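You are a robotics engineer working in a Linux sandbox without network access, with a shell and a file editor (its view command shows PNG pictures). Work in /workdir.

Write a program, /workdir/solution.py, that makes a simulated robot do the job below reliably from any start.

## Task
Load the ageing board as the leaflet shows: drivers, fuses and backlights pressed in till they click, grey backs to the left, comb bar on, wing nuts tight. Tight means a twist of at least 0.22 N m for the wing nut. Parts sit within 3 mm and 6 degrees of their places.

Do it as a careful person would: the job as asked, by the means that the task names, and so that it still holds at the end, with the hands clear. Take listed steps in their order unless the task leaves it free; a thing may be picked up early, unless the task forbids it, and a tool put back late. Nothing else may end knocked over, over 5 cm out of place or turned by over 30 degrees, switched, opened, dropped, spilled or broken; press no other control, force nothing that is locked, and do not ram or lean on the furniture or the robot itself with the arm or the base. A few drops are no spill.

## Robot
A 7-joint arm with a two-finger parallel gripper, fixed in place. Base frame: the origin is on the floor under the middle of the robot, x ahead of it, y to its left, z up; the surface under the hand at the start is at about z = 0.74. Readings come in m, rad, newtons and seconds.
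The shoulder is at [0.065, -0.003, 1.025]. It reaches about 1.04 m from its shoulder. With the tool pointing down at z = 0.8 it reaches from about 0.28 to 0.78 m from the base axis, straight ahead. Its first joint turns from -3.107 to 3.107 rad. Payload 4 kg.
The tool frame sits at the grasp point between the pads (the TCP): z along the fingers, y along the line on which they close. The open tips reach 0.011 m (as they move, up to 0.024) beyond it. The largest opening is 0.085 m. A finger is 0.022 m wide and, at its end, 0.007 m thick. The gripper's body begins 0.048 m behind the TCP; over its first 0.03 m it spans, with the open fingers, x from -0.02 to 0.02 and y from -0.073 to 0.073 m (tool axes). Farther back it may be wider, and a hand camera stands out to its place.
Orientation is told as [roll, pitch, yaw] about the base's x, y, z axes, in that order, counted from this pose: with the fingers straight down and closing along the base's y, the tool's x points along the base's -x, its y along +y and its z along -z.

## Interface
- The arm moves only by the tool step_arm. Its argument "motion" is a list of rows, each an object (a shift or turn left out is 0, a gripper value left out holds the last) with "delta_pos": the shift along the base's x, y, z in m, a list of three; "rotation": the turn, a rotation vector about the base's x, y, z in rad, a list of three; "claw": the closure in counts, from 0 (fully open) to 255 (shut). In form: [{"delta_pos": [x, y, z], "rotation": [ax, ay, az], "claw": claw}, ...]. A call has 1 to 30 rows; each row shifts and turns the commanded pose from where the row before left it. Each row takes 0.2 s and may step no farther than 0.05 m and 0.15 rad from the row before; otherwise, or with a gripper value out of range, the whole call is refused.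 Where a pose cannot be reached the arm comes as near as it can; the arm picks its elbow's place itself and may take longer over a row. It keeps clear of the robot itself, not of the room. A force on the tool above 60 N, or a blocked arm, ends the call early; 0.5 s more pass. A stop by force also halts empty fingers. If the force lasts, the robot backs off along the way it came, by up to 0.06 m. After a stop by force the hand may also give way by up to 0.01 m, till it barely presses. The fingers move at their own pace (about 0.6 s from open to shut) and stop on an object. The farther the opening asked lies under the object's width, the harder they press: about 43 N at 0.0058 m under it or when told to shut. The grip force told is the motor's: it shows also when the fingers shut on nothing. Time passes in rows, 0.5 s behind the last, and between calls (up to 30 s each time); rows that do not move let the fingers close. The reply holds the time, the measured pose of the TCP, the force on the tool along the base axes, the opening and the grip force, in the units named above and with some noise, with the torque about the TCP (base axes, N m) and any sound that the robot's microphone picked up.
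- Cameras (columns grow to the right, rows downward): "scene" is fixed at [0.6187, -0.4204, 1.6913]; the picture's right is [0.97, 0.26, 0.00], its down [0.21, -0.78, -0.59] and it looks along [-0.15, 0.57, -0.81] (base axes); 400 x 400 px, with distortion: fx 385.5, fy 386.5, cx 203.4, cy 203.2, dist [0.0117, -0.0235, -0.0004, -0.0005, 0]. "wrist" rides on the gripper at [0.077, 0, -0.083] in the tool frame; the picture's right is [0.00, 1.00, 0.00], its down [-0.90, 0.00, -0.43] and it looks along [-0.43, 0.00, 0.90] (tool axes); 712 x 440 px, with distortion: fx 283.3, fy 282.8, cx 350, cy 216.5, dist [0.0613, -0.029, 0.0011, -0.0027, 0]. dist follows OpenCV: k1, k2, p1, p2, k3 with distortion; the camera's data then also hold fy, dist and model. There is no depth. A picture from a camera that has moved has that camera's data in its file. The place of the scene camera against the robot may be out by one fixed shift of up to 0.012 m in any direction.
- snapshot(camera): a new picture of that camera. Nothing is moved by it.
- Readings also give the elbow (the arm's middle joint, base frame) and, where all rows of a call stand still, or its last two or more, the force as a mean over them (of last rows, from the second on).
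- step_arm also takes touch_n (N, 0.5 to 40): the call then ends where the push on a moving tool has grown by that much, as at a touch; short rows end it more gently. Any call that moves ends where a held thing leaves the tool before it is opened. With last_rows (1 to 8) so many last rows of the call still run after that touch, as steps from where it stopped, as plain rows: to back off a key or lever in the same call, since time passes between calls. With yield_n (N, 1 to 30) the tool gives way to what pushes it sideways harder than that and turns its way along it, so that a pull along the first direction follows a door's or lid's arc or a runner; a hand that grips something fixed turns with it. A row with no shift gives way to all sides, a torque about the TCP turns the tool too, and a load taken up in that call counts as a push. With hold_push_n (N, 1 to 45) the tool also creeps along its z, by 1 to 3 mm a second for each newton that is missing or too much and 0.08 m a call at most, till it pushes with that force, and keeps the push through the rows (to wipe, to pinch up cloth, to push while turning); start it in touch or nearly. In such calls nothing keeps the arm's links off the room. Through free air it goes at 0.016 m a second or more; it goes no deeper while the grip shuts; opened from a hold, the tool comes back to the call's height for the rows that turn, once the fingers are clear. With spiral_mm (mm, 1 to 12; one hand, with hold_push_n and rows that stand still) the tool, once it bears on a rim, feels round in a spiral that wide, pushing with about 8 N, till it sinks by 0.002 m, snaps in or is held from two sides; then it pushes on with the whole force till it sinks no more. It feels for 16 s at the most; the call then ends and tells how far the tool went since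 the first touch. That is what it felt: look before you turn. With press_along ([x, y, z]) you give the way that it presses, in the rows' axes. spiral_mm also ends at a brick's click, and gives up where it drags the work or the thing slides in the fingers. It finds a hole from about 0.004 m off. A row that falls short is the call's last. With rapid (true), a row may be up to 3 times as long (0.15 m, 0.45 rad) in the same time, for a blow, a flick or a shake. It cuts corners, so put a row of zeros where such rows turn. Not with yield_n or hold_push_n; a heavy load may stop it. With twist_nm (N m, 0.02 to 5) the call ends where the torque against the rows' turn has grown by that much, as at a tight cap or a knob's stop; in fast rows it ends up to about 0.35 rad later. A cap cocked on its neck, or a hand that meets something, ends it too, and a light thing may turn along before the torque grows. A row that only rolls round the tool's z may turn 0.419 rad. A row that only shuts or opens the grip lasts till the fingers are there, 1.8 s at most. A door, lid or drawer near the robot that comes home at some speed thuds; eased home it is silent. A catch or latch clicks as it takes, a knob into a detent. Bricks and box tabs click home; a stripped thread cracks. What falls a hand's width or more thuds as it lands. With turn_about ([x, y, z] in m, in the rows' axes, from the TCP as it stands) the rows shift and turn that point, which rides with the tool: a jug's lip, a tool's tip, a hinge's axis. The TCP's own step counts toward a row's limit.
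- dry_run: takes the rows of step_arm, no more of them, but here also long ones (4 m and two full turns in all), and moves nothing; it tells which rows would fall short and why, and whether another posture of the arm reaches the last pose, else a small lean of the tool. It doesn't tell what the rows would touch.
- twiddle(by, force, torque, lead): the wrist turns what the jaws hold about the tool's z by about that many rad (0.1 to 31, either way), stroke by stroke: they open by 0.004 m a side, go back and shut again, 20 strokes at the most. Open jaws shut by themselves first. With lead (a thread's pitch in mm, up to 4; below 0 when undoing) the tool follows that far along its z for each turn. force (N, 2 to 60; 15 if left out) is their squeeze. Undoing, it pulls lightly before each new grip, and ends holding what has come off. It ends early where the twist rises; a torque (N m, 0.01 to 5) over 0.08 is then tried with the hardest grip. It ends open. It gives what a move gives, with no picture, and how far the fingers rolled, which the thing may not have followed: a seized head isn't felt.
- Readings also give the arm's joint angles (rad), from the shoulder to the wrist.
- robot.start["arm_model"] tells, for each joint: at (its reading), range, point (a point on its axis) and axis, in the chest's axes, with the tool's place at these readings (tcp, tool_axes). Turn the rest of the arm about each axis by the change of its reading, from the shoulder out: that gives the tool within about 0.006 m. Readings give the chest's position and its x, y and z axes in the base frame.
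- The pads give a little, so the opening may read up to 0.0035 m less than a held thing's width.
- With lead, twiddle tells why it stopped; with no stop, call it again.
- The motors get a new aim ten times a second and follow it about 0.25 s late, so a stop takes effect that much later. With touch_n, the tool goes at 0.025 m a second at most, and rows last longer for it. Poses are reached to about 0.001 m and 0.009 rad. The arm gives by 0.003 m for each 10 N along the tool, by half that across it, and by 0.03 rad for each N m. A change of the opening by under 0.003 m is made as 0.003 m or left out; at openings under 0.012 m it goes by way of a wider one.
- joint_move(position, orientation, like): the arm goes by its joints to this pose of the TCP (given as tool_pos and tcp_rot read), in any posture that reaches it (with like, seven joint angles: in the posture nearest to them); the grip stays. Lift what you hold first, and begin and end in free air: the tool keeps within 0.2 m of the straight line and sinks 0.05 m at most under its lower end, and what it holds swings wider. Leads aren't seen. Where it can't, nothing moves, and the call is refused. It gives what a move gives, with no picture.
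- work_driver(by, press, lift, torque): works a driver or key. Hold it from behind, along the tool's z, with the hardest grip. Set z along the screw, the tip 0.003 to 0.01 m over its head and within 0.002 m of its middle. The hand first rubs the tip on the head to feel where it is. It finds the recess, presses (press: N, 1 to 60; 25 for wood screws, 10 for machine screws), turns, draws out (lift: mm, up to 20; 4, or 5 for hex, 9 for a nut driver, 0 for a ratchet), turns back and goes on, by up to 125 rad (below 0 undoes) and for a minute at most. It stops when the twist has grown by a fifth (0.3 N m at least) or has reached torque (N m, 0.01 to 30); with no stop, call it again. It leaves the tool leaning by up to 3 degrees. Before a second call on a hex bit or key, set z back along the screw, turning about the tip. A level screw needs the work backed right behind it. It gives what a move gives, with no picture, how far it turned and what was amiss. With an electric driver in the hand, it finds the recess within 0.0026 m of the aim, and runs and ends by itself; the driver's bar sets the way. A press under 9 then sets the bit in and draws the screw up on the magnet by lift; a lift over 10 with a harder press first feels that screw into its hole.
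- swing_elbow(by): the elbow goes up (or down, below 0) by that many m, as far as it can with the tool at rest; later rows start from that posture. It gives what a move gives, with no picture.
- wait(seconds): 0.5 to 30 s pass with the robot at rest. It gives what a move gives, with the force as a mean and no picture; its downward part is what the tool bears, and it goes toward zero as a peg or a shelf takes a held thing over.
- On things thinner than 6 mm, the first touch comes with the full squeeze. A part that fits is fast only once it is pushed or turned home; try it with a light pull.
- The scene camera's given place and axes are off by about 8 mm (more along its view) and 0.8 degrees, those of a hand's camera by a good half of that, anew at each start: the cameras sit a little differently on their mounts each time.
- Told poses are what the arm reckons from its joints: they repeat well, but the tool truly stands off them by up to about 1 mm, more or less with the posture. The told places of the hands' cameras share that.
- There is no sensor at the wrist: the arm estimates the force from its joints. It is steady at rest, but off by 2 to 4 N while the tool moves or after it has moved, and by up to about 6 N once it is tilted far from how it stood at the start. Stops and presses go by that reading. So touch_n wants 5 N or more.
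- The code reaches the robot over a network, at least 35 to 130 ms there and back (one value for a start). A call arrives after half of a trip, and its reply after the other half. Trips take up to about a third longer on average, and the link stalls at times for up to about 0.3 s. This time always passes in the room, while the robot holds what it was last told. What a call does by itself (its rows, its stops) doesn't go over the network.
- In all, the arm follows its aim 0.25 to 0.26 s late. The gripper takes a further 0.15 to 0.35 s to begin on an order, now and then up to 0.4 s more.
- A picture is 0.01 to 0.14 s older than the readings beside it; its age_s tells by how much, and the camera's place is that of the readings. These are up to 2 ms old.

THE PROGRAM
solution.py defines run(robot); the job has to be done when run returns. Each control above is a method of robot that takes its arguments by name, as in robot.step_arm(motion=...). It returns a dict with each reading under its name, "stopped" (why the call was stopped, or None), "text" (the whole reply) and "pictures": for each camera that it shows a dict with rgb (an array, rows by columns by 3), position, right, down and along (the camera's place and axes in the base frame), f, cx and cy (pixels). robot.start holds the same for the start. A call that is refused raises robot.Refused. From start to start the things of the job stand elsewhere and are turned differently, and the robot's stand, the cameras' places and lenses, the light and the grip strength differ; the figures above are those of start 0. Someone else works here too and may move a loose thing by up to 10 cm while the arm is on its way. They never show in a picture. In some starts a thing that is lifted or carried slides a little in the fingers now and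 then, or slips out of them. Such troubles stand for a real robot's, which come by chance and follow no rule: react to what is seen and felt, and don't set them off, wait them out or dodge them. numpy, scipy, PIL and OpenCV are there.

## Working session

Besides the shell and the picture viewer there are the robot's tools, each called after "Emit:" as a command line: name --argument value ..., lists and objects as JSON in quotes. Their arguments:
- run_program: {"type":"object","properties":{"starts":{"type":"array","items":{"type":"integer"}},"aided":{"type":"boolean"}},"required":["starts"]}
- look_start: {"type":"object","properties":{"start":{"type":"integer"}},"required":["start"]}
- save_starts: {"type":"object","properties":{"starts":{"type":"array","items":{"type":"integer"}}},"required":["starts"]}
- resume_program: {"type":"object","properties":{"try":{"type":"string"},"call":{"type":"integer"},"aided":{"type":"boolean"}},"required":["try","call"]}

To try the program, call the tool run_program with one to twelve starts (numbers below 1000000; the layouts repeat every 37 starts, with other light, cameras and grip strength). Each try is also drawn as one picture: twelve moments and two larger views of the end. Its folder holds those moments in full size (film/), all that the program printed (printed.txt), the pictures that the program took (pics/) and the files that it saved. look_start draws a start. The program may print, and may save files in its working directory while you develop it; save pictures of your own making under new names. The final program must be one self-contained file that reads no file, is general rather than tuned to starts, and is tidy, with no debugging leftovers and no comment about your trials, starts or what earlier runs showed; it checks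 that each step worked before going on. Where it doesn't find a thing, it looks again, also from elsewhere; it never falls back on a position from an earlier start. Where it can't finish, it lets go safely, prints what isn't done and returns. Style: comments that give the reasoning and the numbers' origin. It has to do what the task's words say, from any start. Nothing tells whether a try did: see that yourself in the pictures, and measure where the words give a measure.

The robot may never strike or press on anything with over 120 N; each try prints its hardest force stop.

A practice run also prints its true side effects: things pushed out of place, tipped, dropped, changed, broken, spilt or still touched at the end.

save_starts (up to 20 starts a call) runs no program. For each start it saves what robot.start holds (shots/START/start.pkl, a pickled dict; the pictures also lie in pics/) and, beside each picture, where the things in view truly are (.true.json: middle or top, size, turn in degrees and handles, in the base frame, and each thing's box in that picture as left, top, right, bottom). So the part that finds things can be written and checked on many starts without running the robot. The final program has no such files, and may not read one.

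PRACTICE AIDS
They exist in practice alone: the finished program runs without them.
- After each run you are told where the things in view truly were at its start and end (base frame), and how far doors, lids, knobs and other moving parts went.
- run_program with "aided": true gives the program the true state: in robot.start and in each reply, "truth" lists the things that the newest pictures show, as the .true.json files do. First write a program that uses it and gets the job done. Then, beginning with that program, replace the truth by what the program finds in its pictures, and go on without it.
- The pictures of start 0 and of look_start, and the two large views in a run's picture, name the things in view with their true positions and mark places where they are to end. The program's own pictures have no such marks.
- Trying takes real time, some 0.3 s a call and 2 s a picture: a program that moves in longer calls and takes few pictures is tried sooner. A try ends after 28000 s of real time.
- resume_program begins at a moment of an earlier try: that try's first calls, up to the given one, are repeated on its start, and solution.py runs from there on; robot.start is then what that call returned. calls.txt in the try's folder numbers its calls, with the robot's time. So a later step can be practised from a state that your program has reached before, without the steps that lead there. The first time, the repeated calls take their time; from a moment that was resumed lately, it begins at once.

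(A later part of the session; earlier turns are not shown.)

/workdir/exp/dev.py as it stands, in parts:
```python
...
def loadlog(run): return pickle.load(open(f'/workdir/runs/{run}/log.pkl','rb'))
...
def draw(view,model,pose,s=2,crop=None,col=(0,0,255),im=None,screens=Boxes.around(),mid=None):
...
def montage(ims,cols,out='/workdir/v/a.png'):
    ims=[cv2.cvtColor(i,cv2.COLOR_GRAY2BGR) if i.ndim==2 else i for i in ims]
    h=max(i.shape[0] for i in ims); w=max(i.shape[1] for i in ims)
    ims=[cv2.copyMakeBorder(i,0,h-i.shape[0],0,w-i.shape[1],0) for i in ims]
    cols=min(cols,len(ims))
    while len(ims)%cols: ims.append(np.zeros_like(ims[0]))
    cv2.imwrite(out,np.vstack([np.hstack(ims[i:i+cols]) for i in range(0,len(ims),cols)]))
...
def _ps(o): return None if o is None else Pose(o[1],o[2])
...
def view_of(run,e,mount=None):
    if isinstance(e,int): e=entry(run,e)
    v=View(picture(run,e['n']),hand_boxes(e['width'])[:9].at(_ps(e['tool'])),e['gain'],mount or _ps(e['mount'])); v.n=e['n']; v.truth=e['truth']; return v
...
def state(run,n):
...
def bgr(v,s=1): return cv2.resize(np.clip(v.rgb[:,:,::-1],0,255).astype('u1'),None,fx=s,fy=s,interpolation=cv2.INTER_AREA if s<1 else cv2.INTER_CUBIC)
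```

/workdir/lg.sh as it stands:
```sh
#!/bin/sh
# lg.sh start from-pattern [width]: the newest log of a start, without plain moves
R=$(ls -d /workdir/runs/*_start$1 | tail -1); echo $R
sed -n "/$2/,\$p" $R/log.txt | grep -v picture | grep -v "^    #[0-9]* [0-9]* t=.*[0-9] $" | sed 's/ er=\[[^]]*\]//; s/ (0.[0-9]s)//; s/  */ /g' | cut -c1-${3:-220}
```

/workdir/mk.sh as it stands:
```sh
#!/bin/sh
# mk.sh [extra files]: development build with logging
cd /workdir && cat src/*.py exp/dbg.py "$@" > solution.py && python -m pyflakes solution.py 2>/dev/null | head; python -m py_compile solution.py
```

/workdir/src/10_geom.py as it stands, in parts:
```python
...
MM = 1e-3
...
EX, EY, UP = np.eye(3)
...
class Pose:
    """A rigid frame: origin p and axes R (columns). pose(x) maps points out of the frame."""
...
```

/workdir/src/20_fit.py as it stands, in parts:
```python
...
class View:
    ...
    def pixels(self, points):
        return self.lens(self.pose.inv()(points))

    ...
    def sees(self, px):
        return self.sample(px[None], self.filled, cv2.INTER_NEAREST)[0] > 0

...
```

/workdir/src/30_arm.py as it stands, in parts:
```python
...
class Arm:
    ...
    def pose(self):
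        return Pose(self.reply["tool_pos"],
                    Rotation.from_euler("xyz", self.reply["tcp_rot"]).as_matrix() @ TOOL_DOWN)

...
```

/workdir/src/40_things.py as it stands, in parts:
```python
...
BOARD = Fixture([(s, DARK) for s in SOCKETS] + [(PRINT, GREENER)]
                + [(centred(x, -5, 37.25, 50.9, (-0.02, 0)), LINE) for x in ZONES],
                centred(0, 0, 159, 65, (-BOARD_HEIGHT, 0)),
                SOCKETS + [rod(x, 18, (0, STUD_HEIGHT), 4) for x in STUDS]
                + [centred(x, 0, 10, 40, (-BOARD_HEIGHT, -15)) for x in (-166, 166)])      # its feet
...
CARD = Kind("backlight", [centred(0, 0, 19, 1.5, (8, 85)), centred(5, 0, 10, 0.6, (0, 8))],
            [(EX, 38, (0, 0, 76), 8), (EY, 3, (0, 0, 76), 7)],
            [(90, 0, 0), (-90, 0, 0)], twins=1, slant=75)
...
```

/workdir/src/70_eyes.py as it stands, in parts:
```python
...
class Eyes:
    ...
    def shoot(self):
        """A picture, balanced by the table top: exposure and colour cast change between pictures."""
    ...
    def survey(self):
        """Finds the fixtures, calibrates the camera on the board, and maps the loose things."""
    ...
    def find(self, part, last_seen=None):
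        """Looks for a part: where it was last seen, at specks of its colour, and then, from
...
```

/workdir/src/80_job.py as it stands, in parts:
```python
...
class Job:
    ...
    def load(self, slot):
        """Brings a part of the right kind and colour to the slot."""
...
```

```bash
cd /workdir && ./lg.sh 2 '== white back' 260 | head -70; ls runs/013_start2 runs/013_start2/pics | head -30
```

```text
/workdir/runs/013_start2
== white backlight 1
 plan backlight w=38 open=48 pick yaw 62 lean 0 -> HOME yaw 84 lean -0 at [509. 54. 761.] tilt 0 hand [-0. 0. 90.9]
 refit #57 backlight share 0.93 moved [-0.9 -0.6 0.1] rot [ 3.8 0.9 -0.7] TRUTH white plu d=[ 0. -1.6 1.2] tilt 2/4 yaw -90.0
 #59 7{'touch_n': 12} t=99 p=[396. 202.4 832.6] e=[ 0.3 -0.1 -0.5] F=[-0.9 -0.6 2. ] Tz=0.05 w=47.9 
 in_hand #65 foot d(tool)=[ 0.5 -0.3 0.1] rot [0.1 0.1 0.1] shares [0.69 0.76] TRUTH white plu d=[-0.8 -0.8 1.6] tilt 3/0 yaw -89.0
 board_near #65 d=[-1. 0. 0.5]
 line_up tool home [508.3 53.7 851.8]
 #67 3{'touch_n': 8} t=109 p=[509. 53.4 860.3] e=[ 0.8 -0.3 8.5] F=[0.7 0.1 1.1] Tz=0.05 w=38.1 ['touch']
 #68 5{'hold_push_n': 12, 'spiral_mm': 3} t=115 p=[512.7 49.5 850.1] e=[ 4.5 -4.2 -10.2] F=[-1.4 -0.7 8.16] Tz=0.06 w=38.1 ['the tool went since the first touch: [0.0035, -0.004, -0.0102]', 'stopped in row 5: it sank and bears again, or is held from two sides;
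 #69 5{'hold_push_n': 20} t=117 p=[512.7 49.7 850.1] e=[0. 0.2 3.8] F=[-5.42 -1.79 17.26] Tz=0.04 w=38.1 
 #70 5{'hold_push_n': 30} t=118 p=[512.8 50.4 849.9] e=[0.1 0.9 7.7] F=[-8.35 -1.88 28.62] Tz=0.01 w=38.1 
 #71 5{'hold_push_n': 38} t=120 p=[513.2 51.8 849.2] e=[ 0.5 2.3 12.5] F=[-9.96 -0.69 36.59] Tz=0.09 w=38.1 
 #72 5{'hold_push_n': 45} t=122 p=[513.2 54. 843.7] e=[ 0.5 4.5 11.3] F=[-11.59 1.15 40.94] Tz=0.23 w=38.1 
 seat white backlight 1 False d=[ 4.9 0.3 -8.1]
 in_hand #79 foot d(tool)=[0. 0. 0.] rot [0. 0. 0.] shares [0.39 0.54] TRUTH white plu d=[-1.3 -3. 8.1] tilt 7/0 yaw -89.0
 board_near #79 d=[-0.3 0.1 0.4]
 line_up tool home [509. 53.8 851.6]
 #81 3{'touch_n': 8} t=130 p=[508.6 53.5 850.4] e=[-0.5 -0.2 -1.2] F=[-1. -1.1 1.5] Tz=0.21 w=38.1 
 #82 5{'hold_push_n': 20} t=132 p=[509.8 54. 843.4] e=[ 0.7 0.3 -8.2] F=[-3.54 -1.77 12.09] Tz=0.14 w=38.1 
 #83 5{'hold_push_n': 30} t=133 p=[509.8 54.3 843.3] e=[0.7 0.6 5.5] F=[-8.19 -1.45 28.48] Tz=0.12 w=38.1 
 #84 5{'hold_push_n': 38} t=135 p=[509.7 57.2 842.7] e=[ 0.6 3.5 12.5] F=[-10.07 0.18 35.81] Tz=0.04 w=38.1 
 #85 5{'hold_push_n': 45} t=137 p=[510. 60. 833.8] e=[0.9 6.3 7.6] F=[-9.73 4.63 38.46] Tz=0.02 w=38.1 
 seat white backlight 1 False d=[ 1. 6.2 -17.8]
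 in_hand #92 foot d(tool)=[0. 0. 0.] rot [0. 0. 0.] shares [0.19 0.37] TRUTH white plu d=[-0.9 -3.9 18. ] tilt 14/0 yaw -90.0
 board_near #92 d=[-0.5 -0.3 0.5]
 line_up tool home [508.8 53.4 851.8]
 #94 3{'touch_n': 8} t=145 p=[508.8 53.1 851. ] e=[-0.1 -0.2 -0.8] F=[-0.3 -0.1 1. ] Tz=0.13 w=38.1 
 #95 5{'hold_push_n': 20} t=147 p=[509.2 53.8 833.3] e=[ 0.3 0.5 -18.5] F=[-1.93 -0.66 5.02] Tz=0.07 w=38.1 
 #96 5{'hold_push_n': 30} t=148 p=[508.9 56.9 832.3] e=[0. 3.6 1.3] F=[-8.05 1.11 26.29] Tz=-0.04 w=38.1 
 #97 5{'hold_push_n': 38} t=150 p=[509.1 62.5 828.4] e=[0.2 9.2 8.2] F=[-9.44 6.61 34.22] Tz=0.02 w=38.1 
 #98 5{'hold_push_n': 45} t=152 p=[509.4 65. 817.8] e=[ 0.5 11.7 5.1] F=[-9.71 13.99 36.41] Tz=-0.1 w=38.1 
 seat white backlight 1 False d=[ 0.6 11.6 -34. ]
 !! Job.install: Trouble('it does not go in')
 !! Job.load: Trouble('it does not go in')
 in_hand #105 foot d(tool)=[0. 0. 0.] rot [0. 0. 0.] shares [0.38 0.52] TRUTH white plu d=[-0.6 -5.7 27.9] tilt 27/4 yaw -90.0
 #107 8{'touch_n': 6} t=165 p=[396.2 201.4 830.4] e=[ 0.3 -0.7 -0.4] F=[-0.3 0. 1.9] Tz=0.18 w=38.1 
END cpu 5
runs/013_start2:
calls.txt
film
film.png
log.pkl
log.txt
pics
printed.txt
solution.py

runs/013_start2/pics:
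000_scene.json
000_scene.png
000_wrist.json
000_wrist.png
004_wrist.json
004_wrist.png
006_wrist.json
006_wrist.png
009_wrist.json
009_wrist.png
011_wrist.json
011_wrist.png
014_wrist.json
014_wrist.png
016_wrist.json
016_wrist.png
019_wrist.json
019_wrist.png
021_wrist.json
```

View /workdir/start0/pics/000_scene.png

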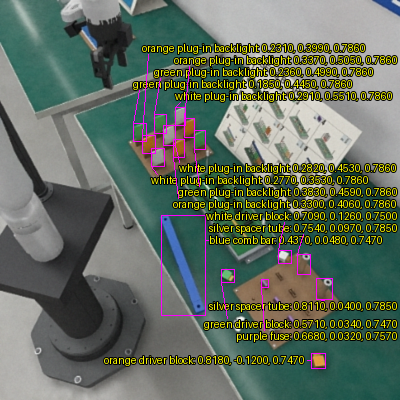

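```bash
cd /workdir && cat > exp/t8.py <<'E'
exec(open('/workdir/exp/dev.py').read())
run='013_start2'
ims=[]
for n in (57,65,79):
    v=view_of(run,n); j=state(run,n)
    im=bgr(v,2)
    if n==57:
        for p in j.bench.parts:
            if p.kind is CARD and p.pose: im=draw(v,CARD.model,p.pose,im=im)
    else:
        im=draw(v,CARD.model,j.arm.pose@j.held,im=im)
        im=draw(v,BOARD.model,j.bench.board,im=im,col=(255,0,255))
    ims.append(im[200:880,300:1150])
montage(ims,2)
print([t for t in view_of(run,57).truth if 'backl' in t['name']][0])
E
python exp/t8.py
```

```text
{'name': 'white plug-in backlight', 'centre': [0.47, 0.271, 0.786], 'size': [0.003, 0.038, 0.085], 'yaw': -90.0, 'tilt': 2, 'foot_top_z': [0.744, 0.829]}
```

View /workdir/v/a.png

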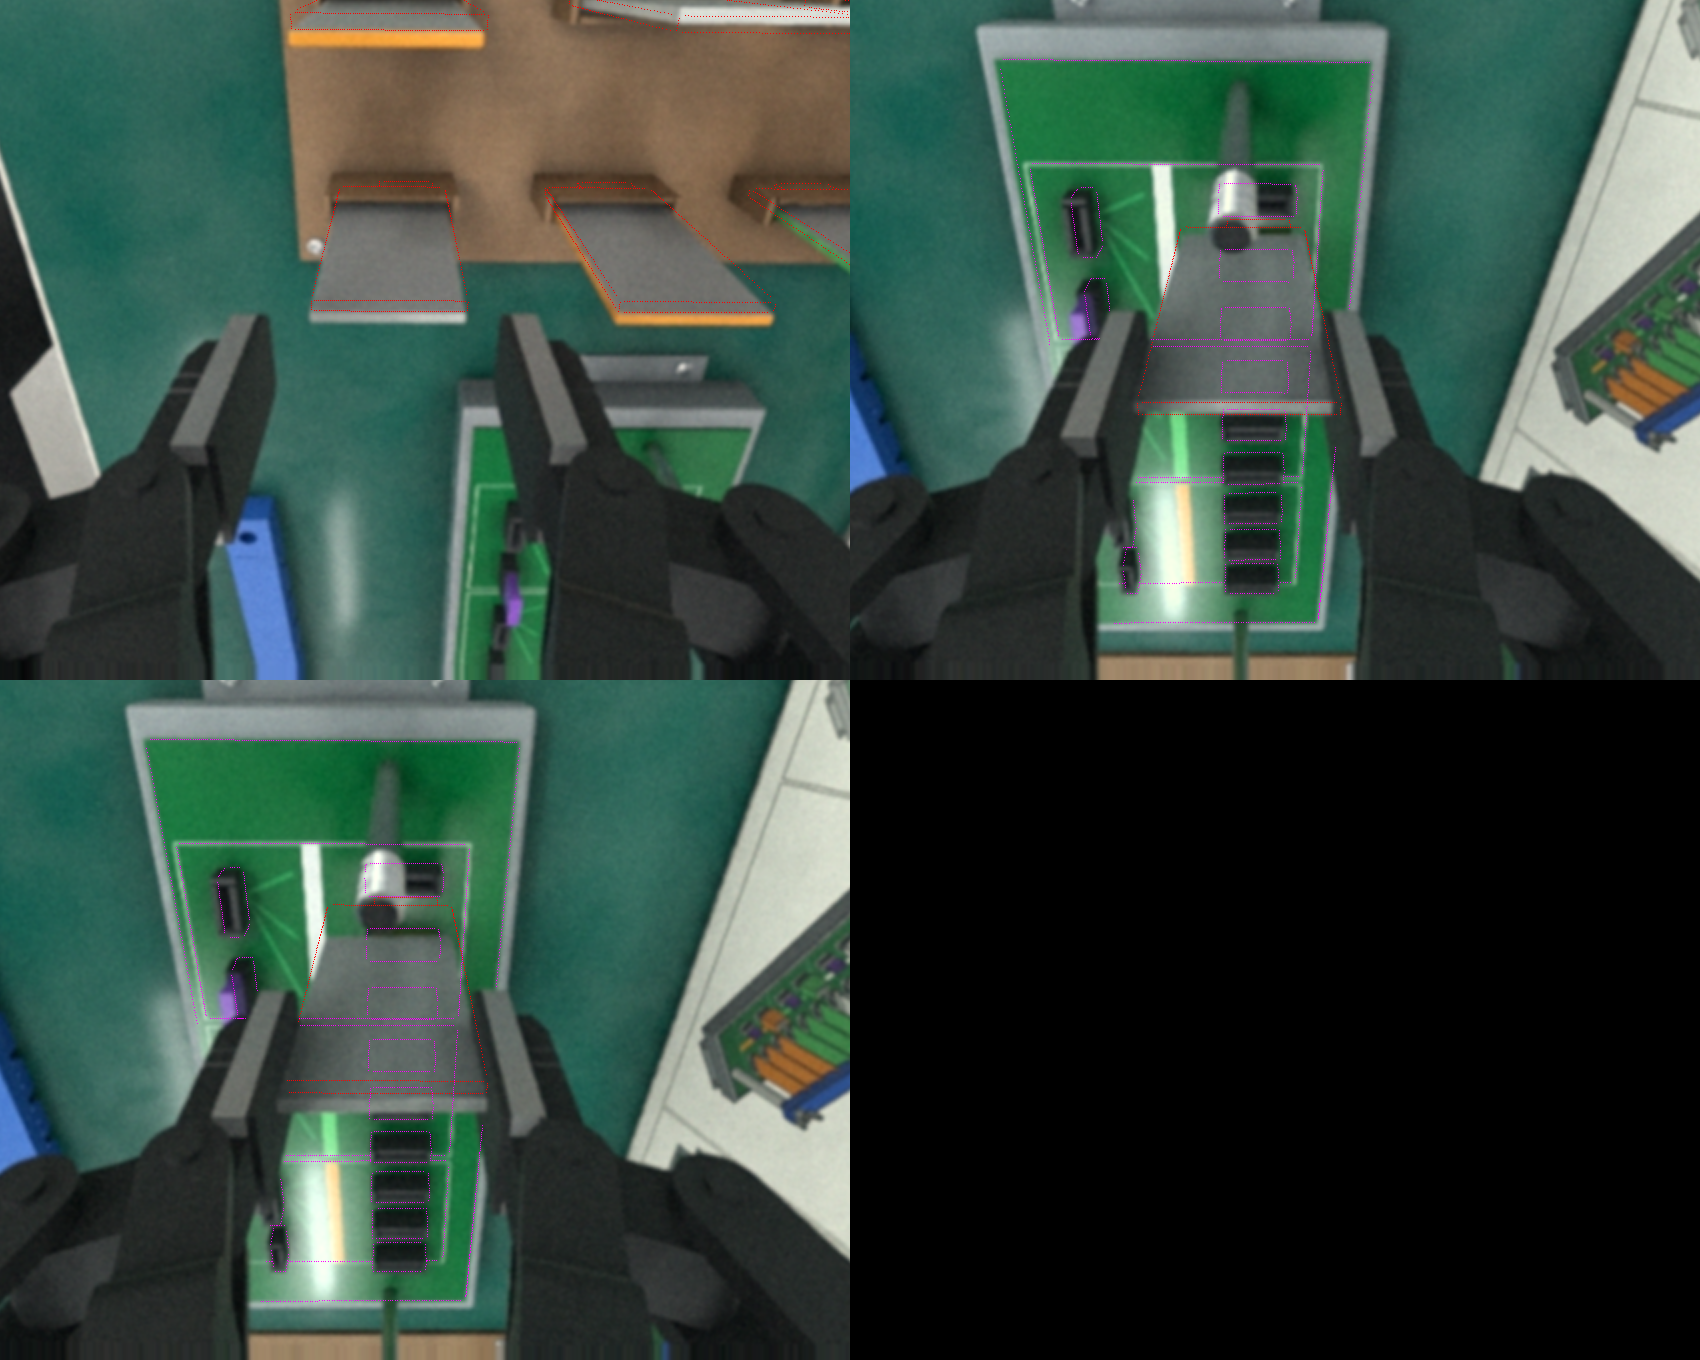

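```bash
cd /workdir && ls runs; cat > exp/t9.py <<'E'
exec(open('/workdir/exp/dev.py').read())
ims=[]
for run in ('012_start0','013_start2'):
    L=loadlog(run)
    for e in (L[2],L[11]):
        v=view_of(run,e,Pose()); print(e['width'])
        c=v.pixels(_ps(e['tool'])([[0.011,-0.045,-0.008],[0.011,0.045,-0.008]])).astype(int)
        for x,y in c:
            ims.append(cv2.resize(np.clip(v.rgb[y-70:y+70,x-55:x+55,::-1]*1.6,0,255).astype('u1'),None,fx=3.5,fy=3.5,interpolation=cv2.INTER_CUBIC))
montage(ims,4)
E
python exp/t9.py; python - <<'E'
import json,glob
for k in range(24):
    try: t=json.load(open(glob.glob(f'/workdir/shots/{k}/pics/*scene.true.json')[0]))
    except Exception as e: print(k,'none'); continue
    th=t if isinstance(t,list) else t.get('things',t)
    print(k,sorted({x['foot_top_z'][0] for x in th if 'foot_top_z' in x})[:3],end=' | ')
E
```

```text
002_start6
004_start6
005_start6
006_start6
007_start6
008_start6
009_start6
010_start0
010_start2
010_start5
010_start7
011_start0
012_start0
013_start2
0.0853
0.0853
0.0851
0.0851
0 [0.74, 0.744, 0.747] | 1 [0.74, 0.744, 0.747] | 2 [0.74, 0.744, 0.747] | 3 [0.74, 0.744, 0.747] | 4 [0.74, 0.744, 0.747] | 5 [0.74, 0.744, 0.747] | 6 [0.74, 0.744, 0.747] | 7 [0.74, 0.744, 0.747] | 8 [0.74, 0.744, 0.747] | 9 [0.74, 0.744] | 10 [0.74, 0.744, 0.747] | 11 [0.74, 0.744, 0.747] | 12 [0.74, 0.744, 0.747] | 13 [0.74, 0.744, 0.747] | 14 [0.74, 0.744, 0.747] | 15 [0.74, 0.744, 0.747] | 16 [0.74, 0.744, 0.747] | 17 [0.74, 0.744, 0.747] | 18 [0.74, 0.744, 0.747] | 19 [0.74, 0.744, 0.747] | 20 [0.74, 0.744, 0.747] | 21 [0.74, 0.744, 0.747] | 22 [0.738, 0.74, 0.744] | 23 [0.74, 0.744, 0.747] | 
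```

View /workdir/v/a.png

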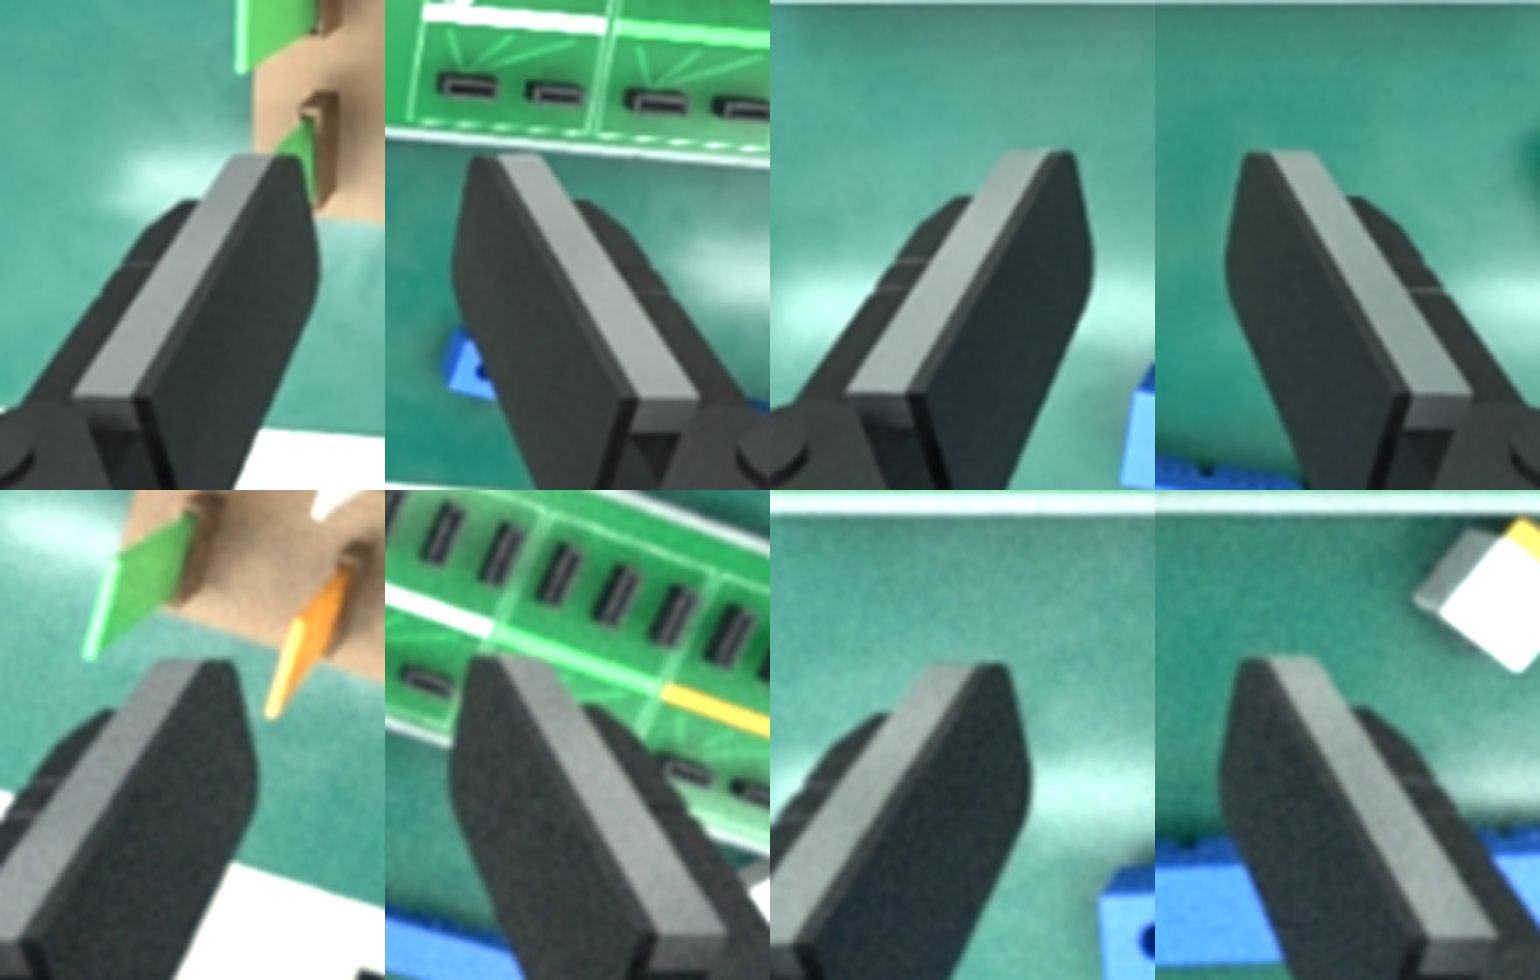

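```bash
cd /workdir && cat > exp/x2.py <<'E'
def _work(self):
    self.eyes.survey(); self.undone=[]
    for part in self.bench.parts:
        if part.pose is None: self.eyes.find(part)
    self.eyes.shoot()
Job.work=_work
E
./mk.sh exp/x2.py
```

```text
(no output)
```

Emit:
run_program --starts '[1,3,4,5,7,9,22]' --aided true

```text
start 1: the program ran to its end; ended at 175 s after 114 calls; force stops 0; side effects: none; picture: runs/014_start1/film.png
truly, at the start (base frame, m): blue comb bar middle [0.385, 0.121, 0.747], turned -48.0 degrees; silver spacer tube middle [0.684, 0.168, 0.785], turned -45.0 degrees; silver spacer tube middle [0.74, 0.111, 0.785], turned -45.0 degrees; white plug-in backlight middle [0.211, 0.524, 0.786], turned -45.0 degrees; white plug-in backlight middle [0.22, 0.621, 0.786], turned -45.0 degrees; white plug-in backlight middle [0.206, 0.423, 0.786], turned -45.0 degrees; green plug-in backlight middle [0.114, 0.515, 0.786], turned -45.0 degrees; green plug-in backlight middle [0.312, 0.529, 0.786], turned -45.0 degrees; green plug-in backlight middle [0.165, 0.57, 0.786], turned -45.0 degrees; orange plug-in backlight middle [0.266, 0.575, 0.786], turned -45.0 degrees; orange plug-in backlight middle [0.259, 0.476, 0.786], turned -45.0 degrees; orange plug-in backlight middle [0.16, 0.469, 0.786], turned -45.0 degrees; green driver block middle [0.644, 0.266, 0.747], turned -66.0 degrees; orange driver block middle [0.409, 0.184, 0.747], turned -173.0 degrees; white driver block middle [0.494, 0.113, 0.747], turned -144.0 degrees; purple fuse middle [0.597, 0.102, 0.757], turned -45.0 degrees
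truly, at the end (base frame, m): blue comb bar middle [0.385, 0.121, 0.747], turned -48.0 degrees; silver spacer tube middle [0.684, 0.168, 0.785], turned -45.0 degrees; silver spacer tube middle [0.74, 0.111, 0.785], turned -45.0 degrees; white plug-in backlight middle [0.206, 0.423, 0.786], turned -45.0 degrees; green plug-in backlight middle [0.114, 0.515, 0.786], turned -45.0 degrees; orange plug-in backlight middle [0.16, 0.469, 0.786], turned -45.0 degrees; green driver block middle [0.644, 0.266, 0.747], turned -66.0 degrees; orange driver block middle [0.409, 0.184, 0.747], turned -173.0 degrees; white driver block middle [0.494, 0.113, 0.747], turned -144.0 degrees; purple fuse middle [0.597, 0.102, 0.757], turned -45.0 degrees; purple fuse middle [0.636, 0.063, 0.757], turned -45.0 degrees; purple fuse middle [0.675, 0.025, 0.757], turned -45.0 degrees; wing nut middle [0.564, 0.052, 0.752], turned -49.0 degrees; wing nut middle [0.641, -0.102, 0.748], turned 136.0 degrees
Stopped: a driver was not found.
The board is loaded.

start 3: the program ran to its end; ended at 116 s after 83 calls; force stops 0; side effects: none; picture: runs/014_start3/film.png
truly, at the start (base frame, m): blue comb bar middle [0.364, 0.146, 0.747], turned -49.0 degrees; silver spacer tube middle [0.754, 0.097, 0.785], turned -45.0 degrees; silver spacer tube middle [0.811, 0.04, 0.785], turned -45.0 degrees; white plug-in backlight middle [0.282, 0.453, 0.786], turned -45.0 degrees; white plug-in backlight middle [0.291, 0.551, 0.786], turned -45.0 degrees; white plug-in backlight middle [0.277, 0.353, 0.786], turned -45.0 degrees; green plug-in backlight middle [0.185, 0.445, 0.786], turned -45.0 degrees; green plug-in backlight middle [0.383, 0.459, 0.786], turned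 -45.0 degrees; green plug-in backlight middle [0.236, 0.499, 0.786], turned -45.0 degrees; orange plug-in backlight middle [0.337, 0.505, 0.786], turned -45.0 degrees; orange plug-in backlight middle [0.33, 0.406, 0.786], turned -45.0 degrees; orange plug-in backlight middle [0.231, 0.399, 0.786], turned -45.0 degrees; green driver block middle [0.77, -0.082, 0.75], turned 106.0 degrees; orange driver block middle [0.646, -0.135, 0.747], turned 59.0 degrees; white driver block middle [0.713, 0.206, 0.747], turned -147.0 degrees; purple fuse middle [0.668, 0.032, 0.757], turned -45.0 degrees
truly, at the end (base frame, m): blue comb bar middle [0.364, 0.146, 0.747], turned -49.0 degrees; silver spacer tube middle [0.754, 0.097, 0.785], turned -45.0 degrees; silver spacer tube middle [0.811, 0.04, 0.785], turned -45.0 degrees; white plug-in backlight middle [0.282, 0.453, 0.786], turned -45.0 degrees; white plug-in backlight middle [0.291, 0.551, 0.786], turned -45.0 degrees; white plug-in backlight middle [0.277, 0.353, 0.786], turned -45.0 degrees; green plug-in backlight middle [0.185, 0.445, 0.786], turned -45.0 degrees; green plug-in backlight middle [0.236, 0.499, 0.786], turned -45.0 degrees; orange plug-in backlight middle [0.33, 0.406, 0.786], turned -45.0 degrees; orange plug-in backlight middle [0.231, 0.399, 0.786], turned -45.0 degrees; green driver block middle [0.77, -0.082, 0.75], turned 106.0 degrees; orange driver block middle [0.646, -0.135, 0.747], turned 59.0 degrees; white driver block middle [0.713, 0.206, 0.747], turned -147.0 degrees; purple fuse middle [0.668, 0.032, 0.757], turned -45.0 degrees; purple fuse middle [0.707, -0.007, 0.757], turned -45.0 degrees; purple fuse middle [0.746, -0.046, 0.757], turned -45.0 degrees
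The board is loaded.

start 4: the program ran to its end; ended at 101 s after 71 calls; force stops 0; side effects: none; picture: runs/014_start4/film.png
truly, at the start (base frame, m): blue comb bar middle [0.362, 0.11, 0.747], turned 136.0 degrees; silver spacer tube middle [0.684, 0.168, 0.785], turned -45.0 degrees; silver spacer tube middle [0.74, 0.111, 0.785], turned -45.0 degrees; white plug-in backlight middle [0.211, 0.524, 0.786], turned -45.0 degrees; white plug-in backlight middle [0.22, 0.621, 0.786], turned -45.0 degrees; white plug-in backlight middle [0.206, 0.423, 0.786], turned -45.0 degrees; green plug-in backlight middle [0.114, 0.515, 0.786], turned -45.0 degrees; green plug-in backlight middle [0.312, 0.529, 0.786], turned -45.0 degrees; green plug-in backlight middle [0.165, 0.57, 0.786], turned -45.0 degrees; orange plug-in backlight middle [0.266, 0.575, 0.786], turned -45.0 degrees; orange plug-in backlight middle [0.259, 0.476, 0.786], turned -45.0 degrees; orange plug-in backlight middle [0.16, 0.469, 0.786], turned -45.0 degrees; green driver block middle [0.79, -0.014, 0.747], turned 101.0 degrees; orange driver block middle [0.833, 0.164, 0.747], turned 159.0 degrees; white driver block middle [0.569, 0.015, 0.75], turned -106.0 degrees; purple fuse middle [0.597, 0.102, 0.757], turned -45.0 degrees
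truly, at the end (base frame, m): blue comb bar middle [0.362, 0.11, 0.747], turned 136.0 degrees; silver spacer tube middle [0.684, 0.168, 0.785], turned -45.0 degrees; silver spacer tube middle [0.74, 0.111, 0.785], turned -45.0 degrees; white plug-in backlight middle [0.211, 0.524, 0.786], turned -45.0 degrees; white plug-in backlight middle [0.22, 0.621, 0.786], turned -45.0 degrees; white plug-in backlight middle [0.206, 0.423, 0.786], turned -45.0 degrees; green plug-in backlight middle [0.114, 0.515, 0.786], turned -45.0 degrees; green plug-in backlight middle [0.312, 0.529, 0.786], turned -45.0 degrees; green plug-in backlight middle [0.165, 0.57, 0.786], turned -45.0 degrees; orange plug-in backlight middle [0.266, 0.575, 0.786], turned -45.0 degrees; orange plug-in backlight middle [0.259, 0.476, 0.786], turned -45.0 degrees; orange plug-in backlight middle [0.16, 0.469, 0.786], turned -45.0 degrees; green driver block middle [0.79, -0.014, 0.747], turned 101.0 degrees; orange driver block middle [0.833, 0.164, 0.747], turned 159.0 degrees; white driver block middle [0.569, 0.015, 0.75], turned -106.0 degrees; wing nut middle [0.479, 0.116, 0.748], turned 62.0 degrees
The board is loaded.

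start 5: the program ran to its end; ended at 134 s after 92 calls; force stops 0; side effects: none; picture: runs/014_start5/film.png
truly, at the start (base frame, m): blue comb bar middle [0.336, 0.186, 0.747], turned -51.0 degrees; silver spacer tube middle [0.719, 0.132, 0.785], turned -45.0 degrees; silver spacer tube middle [0.776, 0.076, 0.785], turned -45.0 degrees; white plug-in backlight middle [0.247, 0.489, 0.786], turned -45.0 degrees; white plug-in backlight middle [0.255, 0.586, 0.786], turned -45.0 degrees; white plug-in backlight middle [0.241, 0.388, 0.786], turned -45.0 degrees; green plug-in backlight middle [0.149, 0.48, 0.786], turned -45.0 degrees; green plug-in backlight middle [0.347, 0.494, 0.786], turned -45.0 degrees; green plug-in backlight middle [0.201, 0.535, 0.786], turned -45.0 degrees; orange plug-in backlight middle [0.301, 0.54, 0.786], turned -45.0 degrees; orange plug-in backlight middle [0.294, 0.441, 0.786], turned -45.0 degrees; orange plug-in backlight middle [0.195, 0.434, 0.786], turned -45.0 degrees; green driver block middle [0.335, 0.291, 0.747], turned 34.0 degrees; orange driver block middle [0.809, 0.176, 0.747], turned 167.0 degrees; white driver block middle [0.804, -0.032, 0.747], turned -36.0 degrees; purple fuse middle [0.633, 0.067, 0.757], turned -45.0 degrees
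truly, at the end (base frame, m): blue comb bar middle [0.336, 0.186, 0.747], turned -51.0 degrees; silver spacer tube middle [0.719, 0.132, 0.785], turned -45.0 degrees; silver spacer tube middle [0.776, 0.076, 0.785], turned -45.0 degrees; white plug-in backlight middle [0.241, 0.388, 0.786], turned -45.0 degrees; green plug-in backlight middle [0.347, 0.494, 0.786], turned -45.0 degrees; orange plug-in backlight middle [0.301, 0.54, 0.786], turned -45.0 degrees; green driver block middle [0.335, 0.291, 0.747], turned 34.0 degrees; orange driver block middle [0.809, 0.176, 0.747], turned 167.0 degrees; white driver block middle [0.804, -0.032, 0.747], turned -36.0 degrees; purple fuse middle [0.633, 0.067, 0.757], turned -45.0 degrees; purple fuse middle [0.672, 0.028, 0.757], turned -45.0 degrees; purple fuse middle [0.71, -0.011, 0.757], turned -45.0 degrees; wing nut middle [0.511, 0.083, 0.748], turned 1.0 degrees; wing nut middle [0.56, 0.022, 0.748], turned 76.0 degrees
The board is loaded.

start 7: the program ran to its end; ended at 97 s after 67 calls; force stops 0; side effects: none; picture: runs/014_start7/film.png
truly, at the start (base frame, m): blue comb bar middle [0.422, 0.124, 0.747], turned 140.0 degrees; silver spacer tube middle [0.79, 0.062, 0.785], turned -45.0 degrees; silver spacer tube middle [0.846, 0.005, 0.785], turned -45.0 degrees; white plug-in backlight middle [0.317, 0.418, 0.786], turned -45.0 degrees; white plug-in backlight middle [0.326, 0.515, 0.786], turned -45.0 degrees; white plug-in backlight middle [0.312, 0.317, 0.786], turned -45.0 degrees; green plug-in backlight middle [0.22, 0.409, 0.786], turned -45.0 degrees; green plug-in backlight middle [0.418, 0.423, 0.786], turned -45.0 degrees; green plug-in backlight middle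 [0.271, 0.464, 0.786], turned -45.0 degrees; orange plug-in backlight middle [0.372, 0.469, 0.786], turned -45.0 degrees; orange plug-in backlight middle [0.365, 0.37, 0.786], turned -45.0 degrees; orange plug-in backlight middle [0.266, 0.363, 0.786], turned -45.0 degrees; green driver block middle [0.682, -0.154, 0.747], turned 26.0 degrees; orange driver block middle [0.556, -0.022, 0.747], turned -18.0 degrees; white driver block middle [0.568, 0.057, 0.747], turned -40.0 degrees; purple fuse middle [0.703, -0.004, 0.757], turned -45.0 degrees
truly, at the end (base frame, m): blue comb bar middle [0.422, 0.124, 0.747], turned 140.0 degrees; silver spacer tube middle [0.79, 0.062, 0.785], turned -45.0 degrees; silver spacer tube middle [0.846, 0.005, 0.785], turned -45.0 degrees; white plug-in backlight middle [0.317, 0.418, 0.786], turned -45.0 degrees; white plug-in backlight middle [0.326, 0.515, 0.786], turned -45.0 degrees; white plug-in backlight middle [0.312, 0.317, 0.786], turned -45.0 degrees; green plug-in backlight middle [0.22, 0.409, 0.786], turned -45.0 degrees; green plug-in backlight middle [0.418, 0.423, 0.786], turned -45.0 degrees; green plug-in backlight middle [0.271, 0.464, 0.786], turned -45.0 degrees; orange plug-in backlight middle [0.372, 0.469, 0.786], turned -45.0 degrees; orange plug-in backlight middle [0.365, 0.37, 0.786], turned -45.0 degrees; orange plug-in backlight middle [0.266, 0.363, 0.786], turned -45.0 degrees; green driver block middle [0.682, -0.154, 0.747], turned 26.0 degrees; orange driver block middle [0.556, -0.022, 0.747], turned -18.0 degrees; white driver block middle [0.568, 0.057, 0.747], turned -40.0 degrees; purple fuse middle [0.703, -0.004, 0.757], turned -45.0 degrees
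The board is loaded.

start 9: the program ran to its end; ended at 114 s after 71 calls; force stops 0; side effects: none; picture: runs/014_start9/film.png
truly, at the start (base frame, m): blue comb bar middle [0.445, 0.093, 0.747], turned 134.0 degrees; silver spacer tube middle [0.79, 0.062, 0.785], turned -45.0 degrees; silver spacer tube middle [0.846, 0.005, 0.785], turned -45.0 degrees; white plug-in backlight middle [0.317, 0.418, 0.786], turned -45.0 degrees; white plug-in backlight middle [0.326, 0.515, 0.786], turned -45.0 degrees; white plug-in backlight middle [0.312, 0.317, 0.786], turned -45.0 degrees; green plug-in backlight middle [0.22, 0.409, 0.786], turned -45.0 degrees; green plug-in backlight middle [0.418, 0.423, 0.786], turned -45.0 degrees; green plug-in backlight middle [0.271, 0.464, 0.786], turned -45.0 degrees; orange plug-in backlight middle [0.372, 0.469, 0.786], turned -45.0 degrees; orange plug-in backlight middle [0.365, 0.37, 0.786], turned -45.0 degrees; orange plug-in backlight middle [0.266, 0.363, 0.786], turned -45.0 degrees; green driver block middle [0.884, -0.164, 0.747], turned -17.0 degrees; orange driver block middle [0.616, 0.004, 0.747], turned -34.0 degrees; white driver block middle [0.75, 0.228, 0.747], turned 96.0 degrees; wing nut middle [0.684, -0.118, 0.748], turned 60.0 degrees
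truly, at the end (base frame, m): blue comb bar middle [0.445, 0.093, 0.747], turned 134.0 degrees; silver spacer tube middle [0.79, 0.062, 0.785], turned -45.0 degrees; silver spacer tube middle [0.846, 0.005, 0.785], turned -45.0 degrees; white plug-in backlight middle [0.317, 0.418, 0.786], turned -45.0 degrees; white plug-in backlight middle [0.326, 0.515, 0.786], turned -45.0 degrees; white plug-in backlight middle [0.312, 0.317, 0.786], turned -45.0 degrees; green plug-in backlight middle [0.22, 0.409, 0.786], turned -45.0 degrees; green plug-in backlight middle [0.418, 0.423, 0.786], turned -45.0 degrees; green plug-in backlight middle [0.271, 0.464, 0.786], turned -45.0 degrees; orange plug-in backlight middle [0.372, 0.469, 0.786], turned -45.0 degrees; orange plug-in backlight middle [0.365, 0.37, 0.786], turned -45.0 degrees; orange plug-in backlight middle [0.266, 0.363, 0.786], turned -45.0 degrees; green driver block middle [0.884, -0.164, 0.747], turned -17.0 degrees; orange driver block middle [0.616, 0.004, 0.747], turned -34.0 degrees; white driver block middle [0.75, 0.228, 0.747], turned 96.0 degrees; purple fuse middle [0.703, -0.004, 0.757], turned -45.0 degrees
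The board is loaded.

start 22: the program ran to its end; ended at 123 s after 85 calls; force stops 0; side effects: none; picture: runs/014_start22/film.png
truly, at the start (base frame, m): blue comb bar middle [0.355, -0.121, 0.747], turned -95.0 degrees; silver spacer tube middle [0.552, -0.415, 0.785], turned -90.0 degrees; silver spacer tube middle [0.552, -0.495, 0.785], turned -90.0 degrees; white plug-in backlight middle [0.47, 0.171, 0.786], turned -90.0 degrees; white plug-in backlight middle [0.545, 0.234, 0.786], turned -90.0 degrees; white plug-in backlight middle [0.395, 0.104, 0.786], turned -90.0 degrees; green plug-in backlight middle [0.395, 0.234, 0.786], turned -90.0 degrees; green plug-in backlight middle [0.545, 0.104, 0.786], turned -90.0 degrees; green plug-in backlight middle [0.47, 0.236, 0.786], turned -90.0 degrees; orange plug-in backlight middle [0.545, 0.169, 0.786], turned -90.0 degrees; orange plug-in backlight middle [0.47, 0.104, 0.786], turned -90.0 degrees; orange plug-in backlight middle [0.395, 0.169, 0.786], turned -90.0 degrees; green driver block middle [0.46, -0.556, 0.749], turned -173.0 degrees; orange driver block middle [0.531, -0.607, 0.747], turned 80.0 degrees; white driver block middle [0.599, -0.187, 0.747], turned 27.0 degrees; purple fuse middle [0.445, -0.4, 0.757], turned -90.0 degrees
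truly, at the end (base frame, m): blue comb bar middle [0.355, -0.121, 0.747], turned -95.0 degrees; silver spacer tube middle [0.552, -0.415, 0.785], turned -90.0 degrees; silver spacer tube middle [0.552, -0.495, 0.785], turned -90.0 degrees; white plug-in backlight middle [0.47, 0.171, 0.786], turned -90.0 degrees; white plug-in backlight middle [0.545, 0.234, 0.786], turned -90.0 degrees; white plug-in backlight middle [0.395, 0.104, 0.786], turned -90.0 degrees; green plug-in backlight middle [0.395, 0.234, 0.786], turned -90.0 degrees; green plug-in backlight middle [0.545, 0.104, 0.786], turned -90.0 degrees; green plug-in backlight middle [0.47, 0.236, 0.786], turned -90.0 degrees; orange plug-in backlight middle [0.545, 0.169, 0.786], turned -90.0 degrees; orange plug-in backlight middle [0.47, 0.104, 0.786], turned -90.0 degrees; orange plug-in backlight middle [0.395, 0.169, 0.786], turned -90.0 degrees; green driver block middle [0.46, -0.556, 0.749], turned -173.0 degrees; orange driver block middle [0.531, -0.607, 0.747], turned 80.0 degrees; white driver block middle [0.599, -0.187, 0.747], turned 27.0 degrees; purple fuse middle [0.445, -0.4, 0.757], turned -90.0 degrees
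The board is loaded.
```

```bash
cd /workdir; for s in 1 3 4 5 7 9 22; do echo "--- $s"; grep -E "CAL|SURVEY|match|!!" runs/014_start$s/log.txt | sed 's/  */ /g; s/(.*s)$//' | cut -c1-170 | sed 's/SURVEY.*specks/specks/' | grep -v "score 0.[89]"; done
```

```text
--- 1
CAL mount [-0.1 -0.1 -0.5] [ 0. -0. -0.2] board [452.7 311.5 761.4] [-44.9 0.1 -0.1] 
specks 776 cards ['w', 'o', 'g', 'o', 'w', 'o'
 match #37 white wing nut n=14 score 0.23 [398.1 182.5 746.6] [95.1 1.1 78.1] 
 match #60 orange driver n=6 score 0.45 [663.6 274.9 746.8] [-66.3 0.1 90.1] TRUTH green dri d=[-5.9 -2.9 0.2] tilt 90/90 yaw -66.0 
 match #87 orange driver n=7 score 0.35 [508.4 94.1 744.6] [-142.9 1.4 85.6] TRUTH white dri d=[-5.5 7.1 1.2] tilt 90/86 yaw -144.0 
 match #87 white wing nut n=45 score 0.26 [483. 108.2 746.2] [125.3 -7.1 87.3] 
 match #109 orange driver n=4 score 0.35 [508. 93.8 745.6] [-143.4 -0.5 86.1] TRUTH white dri d=[-5.2 7.3 0.4] tilt 90/86 yaw -144.0 
 match #109 white wing nut n=45 score 0.30 [482.7 108. 748. ] [126.4 -10.6 87.7] 
--- 3
CAL mount [-1.4 -2.4 -8.4] [ 0.1 0.1 -0.8] board [522.7 240.1 761.4] [-45. 0. -0.] 
specks 746 cards ['w', 'o', 'g', 'o', 'w', 'o', 'g', '
 match #41 white driver n=3 score 0.36 [748.8 -88. 746. ] [107.4 -8. 82.9] TRUTH green dri d=[7. 1.8 2.2] tilt 94/83 yaw 106.0 
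 match #41 white wing nut n=3 score 0.28 [752.1 -85.2 746.9] [ 81.2 -0.8 110.3] 
 match #49 white wing nut n=44 score 0.32 [700.5 202.2 747. ] [123.4 -7.9 86.8] 
 match #71 white wing nut n=6 score 0.34 [622.8 171. 773.9] [-136.5 6.5 124. ] 
 match #77 white wing nut n=10 score 0.78 [703.4 -67.8 744.3] [146.3 -0. 0.2] 
--- 4
CAL mount [-0.2 0.7 -4.8] [-0.3 0.2 -0.1] board [452.2 311.4 761.6] [-44.9 0. -0. ] 
specks 764 cards ['w', 'o', 'g', 'o', 'w', 'o', '
 match #38 white driver n=5 score 0.45 [825.4 144.5 747.1] [159.2 -0.4 92. ] TRUTH orange dr d=[2.3 5.6 0.5] tilt 90/92 yaw 159.0 
 match #38 white wing nut n=5 score 0.30 [827.5 150.5 746.8] [155.2 -7.5 105. ] 
 match #53 white wing nut n=43 score 0.27 [577.5 12.7 749.9] [-111. -4.7 108.9] 
 match #65 white wing nut n=32 score 0.77 [469.7 121.3 748.4] [61.6 0.6 90. ] TRUTH wing nut d=[ 0.4 -0.5 -0.4] tilt 90/90 yaw 62.0 
--- 5
CAL mount [-4.1 -5.4 -1.5] [-0. -0.1 0.2] board [488. 276.1 760.6] [-45.1 -0. -0. ] 
specks 938 cards ['w', 'o', 'g', 'o', 'w', 'o', 'g'
 match #47 green driver n=38 score 0.73 [327. 304.2 745.5] [34.5 -0.9 89.6] TRUTH green dri d=[-0.5 -0.9 1.4] tilt 90/90 yaw 34.0 
 match #47 white driver n=7 score 0.27 [315. 309.8 738.2] [-37.2 7. 0.1] TRUTH green dri d=[ 18.6 -17.7 -6. ] tilt 90/7 yaw 34.0 
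 match #47 white wing nut n=7 score 0.30 [313. 298.4 751.5] [147.3 -1.2 117.3] 
 match #55 white wing nut n=48 score 0.33 [794.4 -25.6 745.8] [51.3 10.1 87.2] 
 match #63 white wing nut n=30 score 0.75 [511.2 93.7 747.5] [ 0.9 -0.2 89.7] 
 match #86 white wing nut n=26 score 0.73 [551.3 24.2 747.4] [75.4 1.6 89.1] 
--- 7
CAL mount [ 2.6 1. -0.3] [-0.1 0.2 0. ] board [558.8 205.1 761.3] [-45. -0. 0.] 
specks 768 cards ['w', 'o', 'g', 'o', 'w', 'o', 'g', 
 match #37 white driver n=3 score 0.38 [563.6 -1.8 741. ] [-18.8 -0.8 77.4] TRUTH orange dr d=[-2.9 -6.4 2.7] tilt 90/77 yaw -18.0 
 match #37 white wing nut n=4 score 0.30 [566.6 -25.8 746.9] [-108.3 -0.6 82.6] 
 match #49 white wing nut n=41 score 0.30 [576.1 47.4 745.8] [-127.9 -9.9 86.8] 
--- 9
CAL mount [ 1.7 -3.6 -2.1] [0.1 0.1 0.3] board [558.9 205.2 761.4] [-45. -0. 0.] 
specks 798 cards ['w', 'o', 'g', 'o', 'w', 'o', 'g',
 match #37 white wing nut n=6 score 0.29 [628. 3.2 748.8] [-93.8 -0.5 80.3] TRUTH wing nut d=[ 66. -121.9 -2.5] tilt 90/80 yaw 60.0 
 match #43 white driver n=3 score 0.27 [ 884.3 -164.4 746. ] [163.1 -1.5 84.6] TRUTH green dri d=[ -4.7 -13.8 -0.4] tilt 90/85 yaw -17.0 
 match #43 white wing nut n=3 score 0.26 [ 885.7 -159.7 747.4] [161. 1.3 108.9] 
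 match #51 white wing nut n=43 score 0.26 [749.1 239.9 746.6] [ 6.5 8.6 86.7] 
--- 22
CAL mount [ 0.8 3.9 -2.1] [ 0.2 0.3 -0. ] board [ 489.7 -150.1 761.1] [-90. -0.1 -0.1] 
specks 811 cards ['w', 'o', 'g', 'o', 'w', 'o', 'g'
 match #43 white wing nut n=4 score 0.29 [ 536.4 -603.6 752.2] [-95.6 10.3 117.5] 
 match #49 white driver n=3 score 0.41 [ 462.3 -579.1 747.2] [-173.5 0.8 86.9] TRUTH green dri d=[-0.6 8.3 1. ] tilt 79/87 yaw -173.0 
 match #49 white wing nut n=3 score 0.24 [ 462. -576.1 753.4] [170.6 -1.3 123.9] 
 match #57 white wing nut n=45 score 0.30 [ 588.3 -193.3 752.9] [117.3 2.7 105.7] 
 match #73 white wing nut n=32 score 0.73 [ 325.3 -329. 747.3] [76. -1.5 90.6] TRUTH wing nut d=[ 0.9 -0.5 0.8] tilt 90/91 yaw 76.0 
```

```bash
cd /workdir && grep -E "examine|match" runs/014_start1/log.txt | sed 's/  */ /g' | cut -c1-150 | head -12; cat > exp/t10.py <<'E'
exec(open('/workdir/exp/dev.py').read())
run='014_start1'
L=loadlog(run); ims=[]
P=np.array([0.409,0.184,0.747])
for e in L[:18]:
    v=view_of(run,e); px=v.pixels(P)
    if v.sees(px[None])[0] and 40<px[0]<670 and 40<px[1]<400:
        im=bgr(v,3); j=state(run,L[17]['n']); b=j.bench
        for s,c in zip(b.specks,b.speck_colours):
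            q=(v.pixels(s+7*MM*UP)*3).astype(int)
            if 0<q[0]<2100 and 0<q[1]<1300: cv2.circle(im,tuple(q),1,[(255,255,255),(0,255,0),(0,0,255),(255,0,255),(255,0,0)][c],-1)
        x,y=(px*3).astype(int); ims.append(im[max(y-120,0):y+120,max(x-120,0):x+120])
montage(ims,5)
E
python exp/t10.py
```

```text
 examine for blue comb bar at [382. 124. 740.]
 match #31 blue comb bar n=525 score 0.94 [384.2 122. 738.9] [131.8 0.1 -0.3] TRUTH blue comb d=[ 0.8 -1. 1.1] tilt 0/0 yaw -48.0 (0.0s)
 examine for orange driver at [408. 187. 740.]
 match #37 orange driver n=40 score 0.84 [410.4 169.2 746.2] [-172.7 0.3 89.5] TRUTH orange dr d=[0.5 0. 0.6] tilt 90/90 yaw -173.0 (0.6s)
 match #37 white driver n=13 score 0.84 [410.4 169.2 746.2] [-172.7 0.3 89.5] TRUTH orange dr d=[0.5 0. 0.6] tilt 90/90 yaw -173.0 (0.6s)
 match #37 white wing nut n=14 score 0.23 [398.1 182.5 746.6] [95.1 1.1 78.1] (0.6s)
 examine for orange driver at [655. 271. 740.]
 match #60 orange driver n=6 score 0.45 [663.6 274.9 746.8] [-66.3 0.1 90.1] TRUTH green dri d=[-5.9 -2.9 0.2] tilt 90/90 yaw -66.0 (0.5s)
 match #60 green driver n=33 score 0.88 [657.7 272.5 747.2] [-65.9 0. 91.4] TRUTH green dri d=[-0.1 -0.4 0.1] tilt 90/91 yaw -66.0 (0.5s)
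 examine for orange driver at [500. 102. 740.]
 match #87 orange driver n=7 score 0.35 [508.4 94.1 744.6] [-142.9 1.4 85.6] TRUTH white dri d=[-5.5 7.1 1.2] tilt 90/86 yaw -144.0 (0.6s)
 match #87 white wing nut n=45 score 0.26 [483. 108.2 746.2] [125.3 -7.1 87.3] (0.7s)
```

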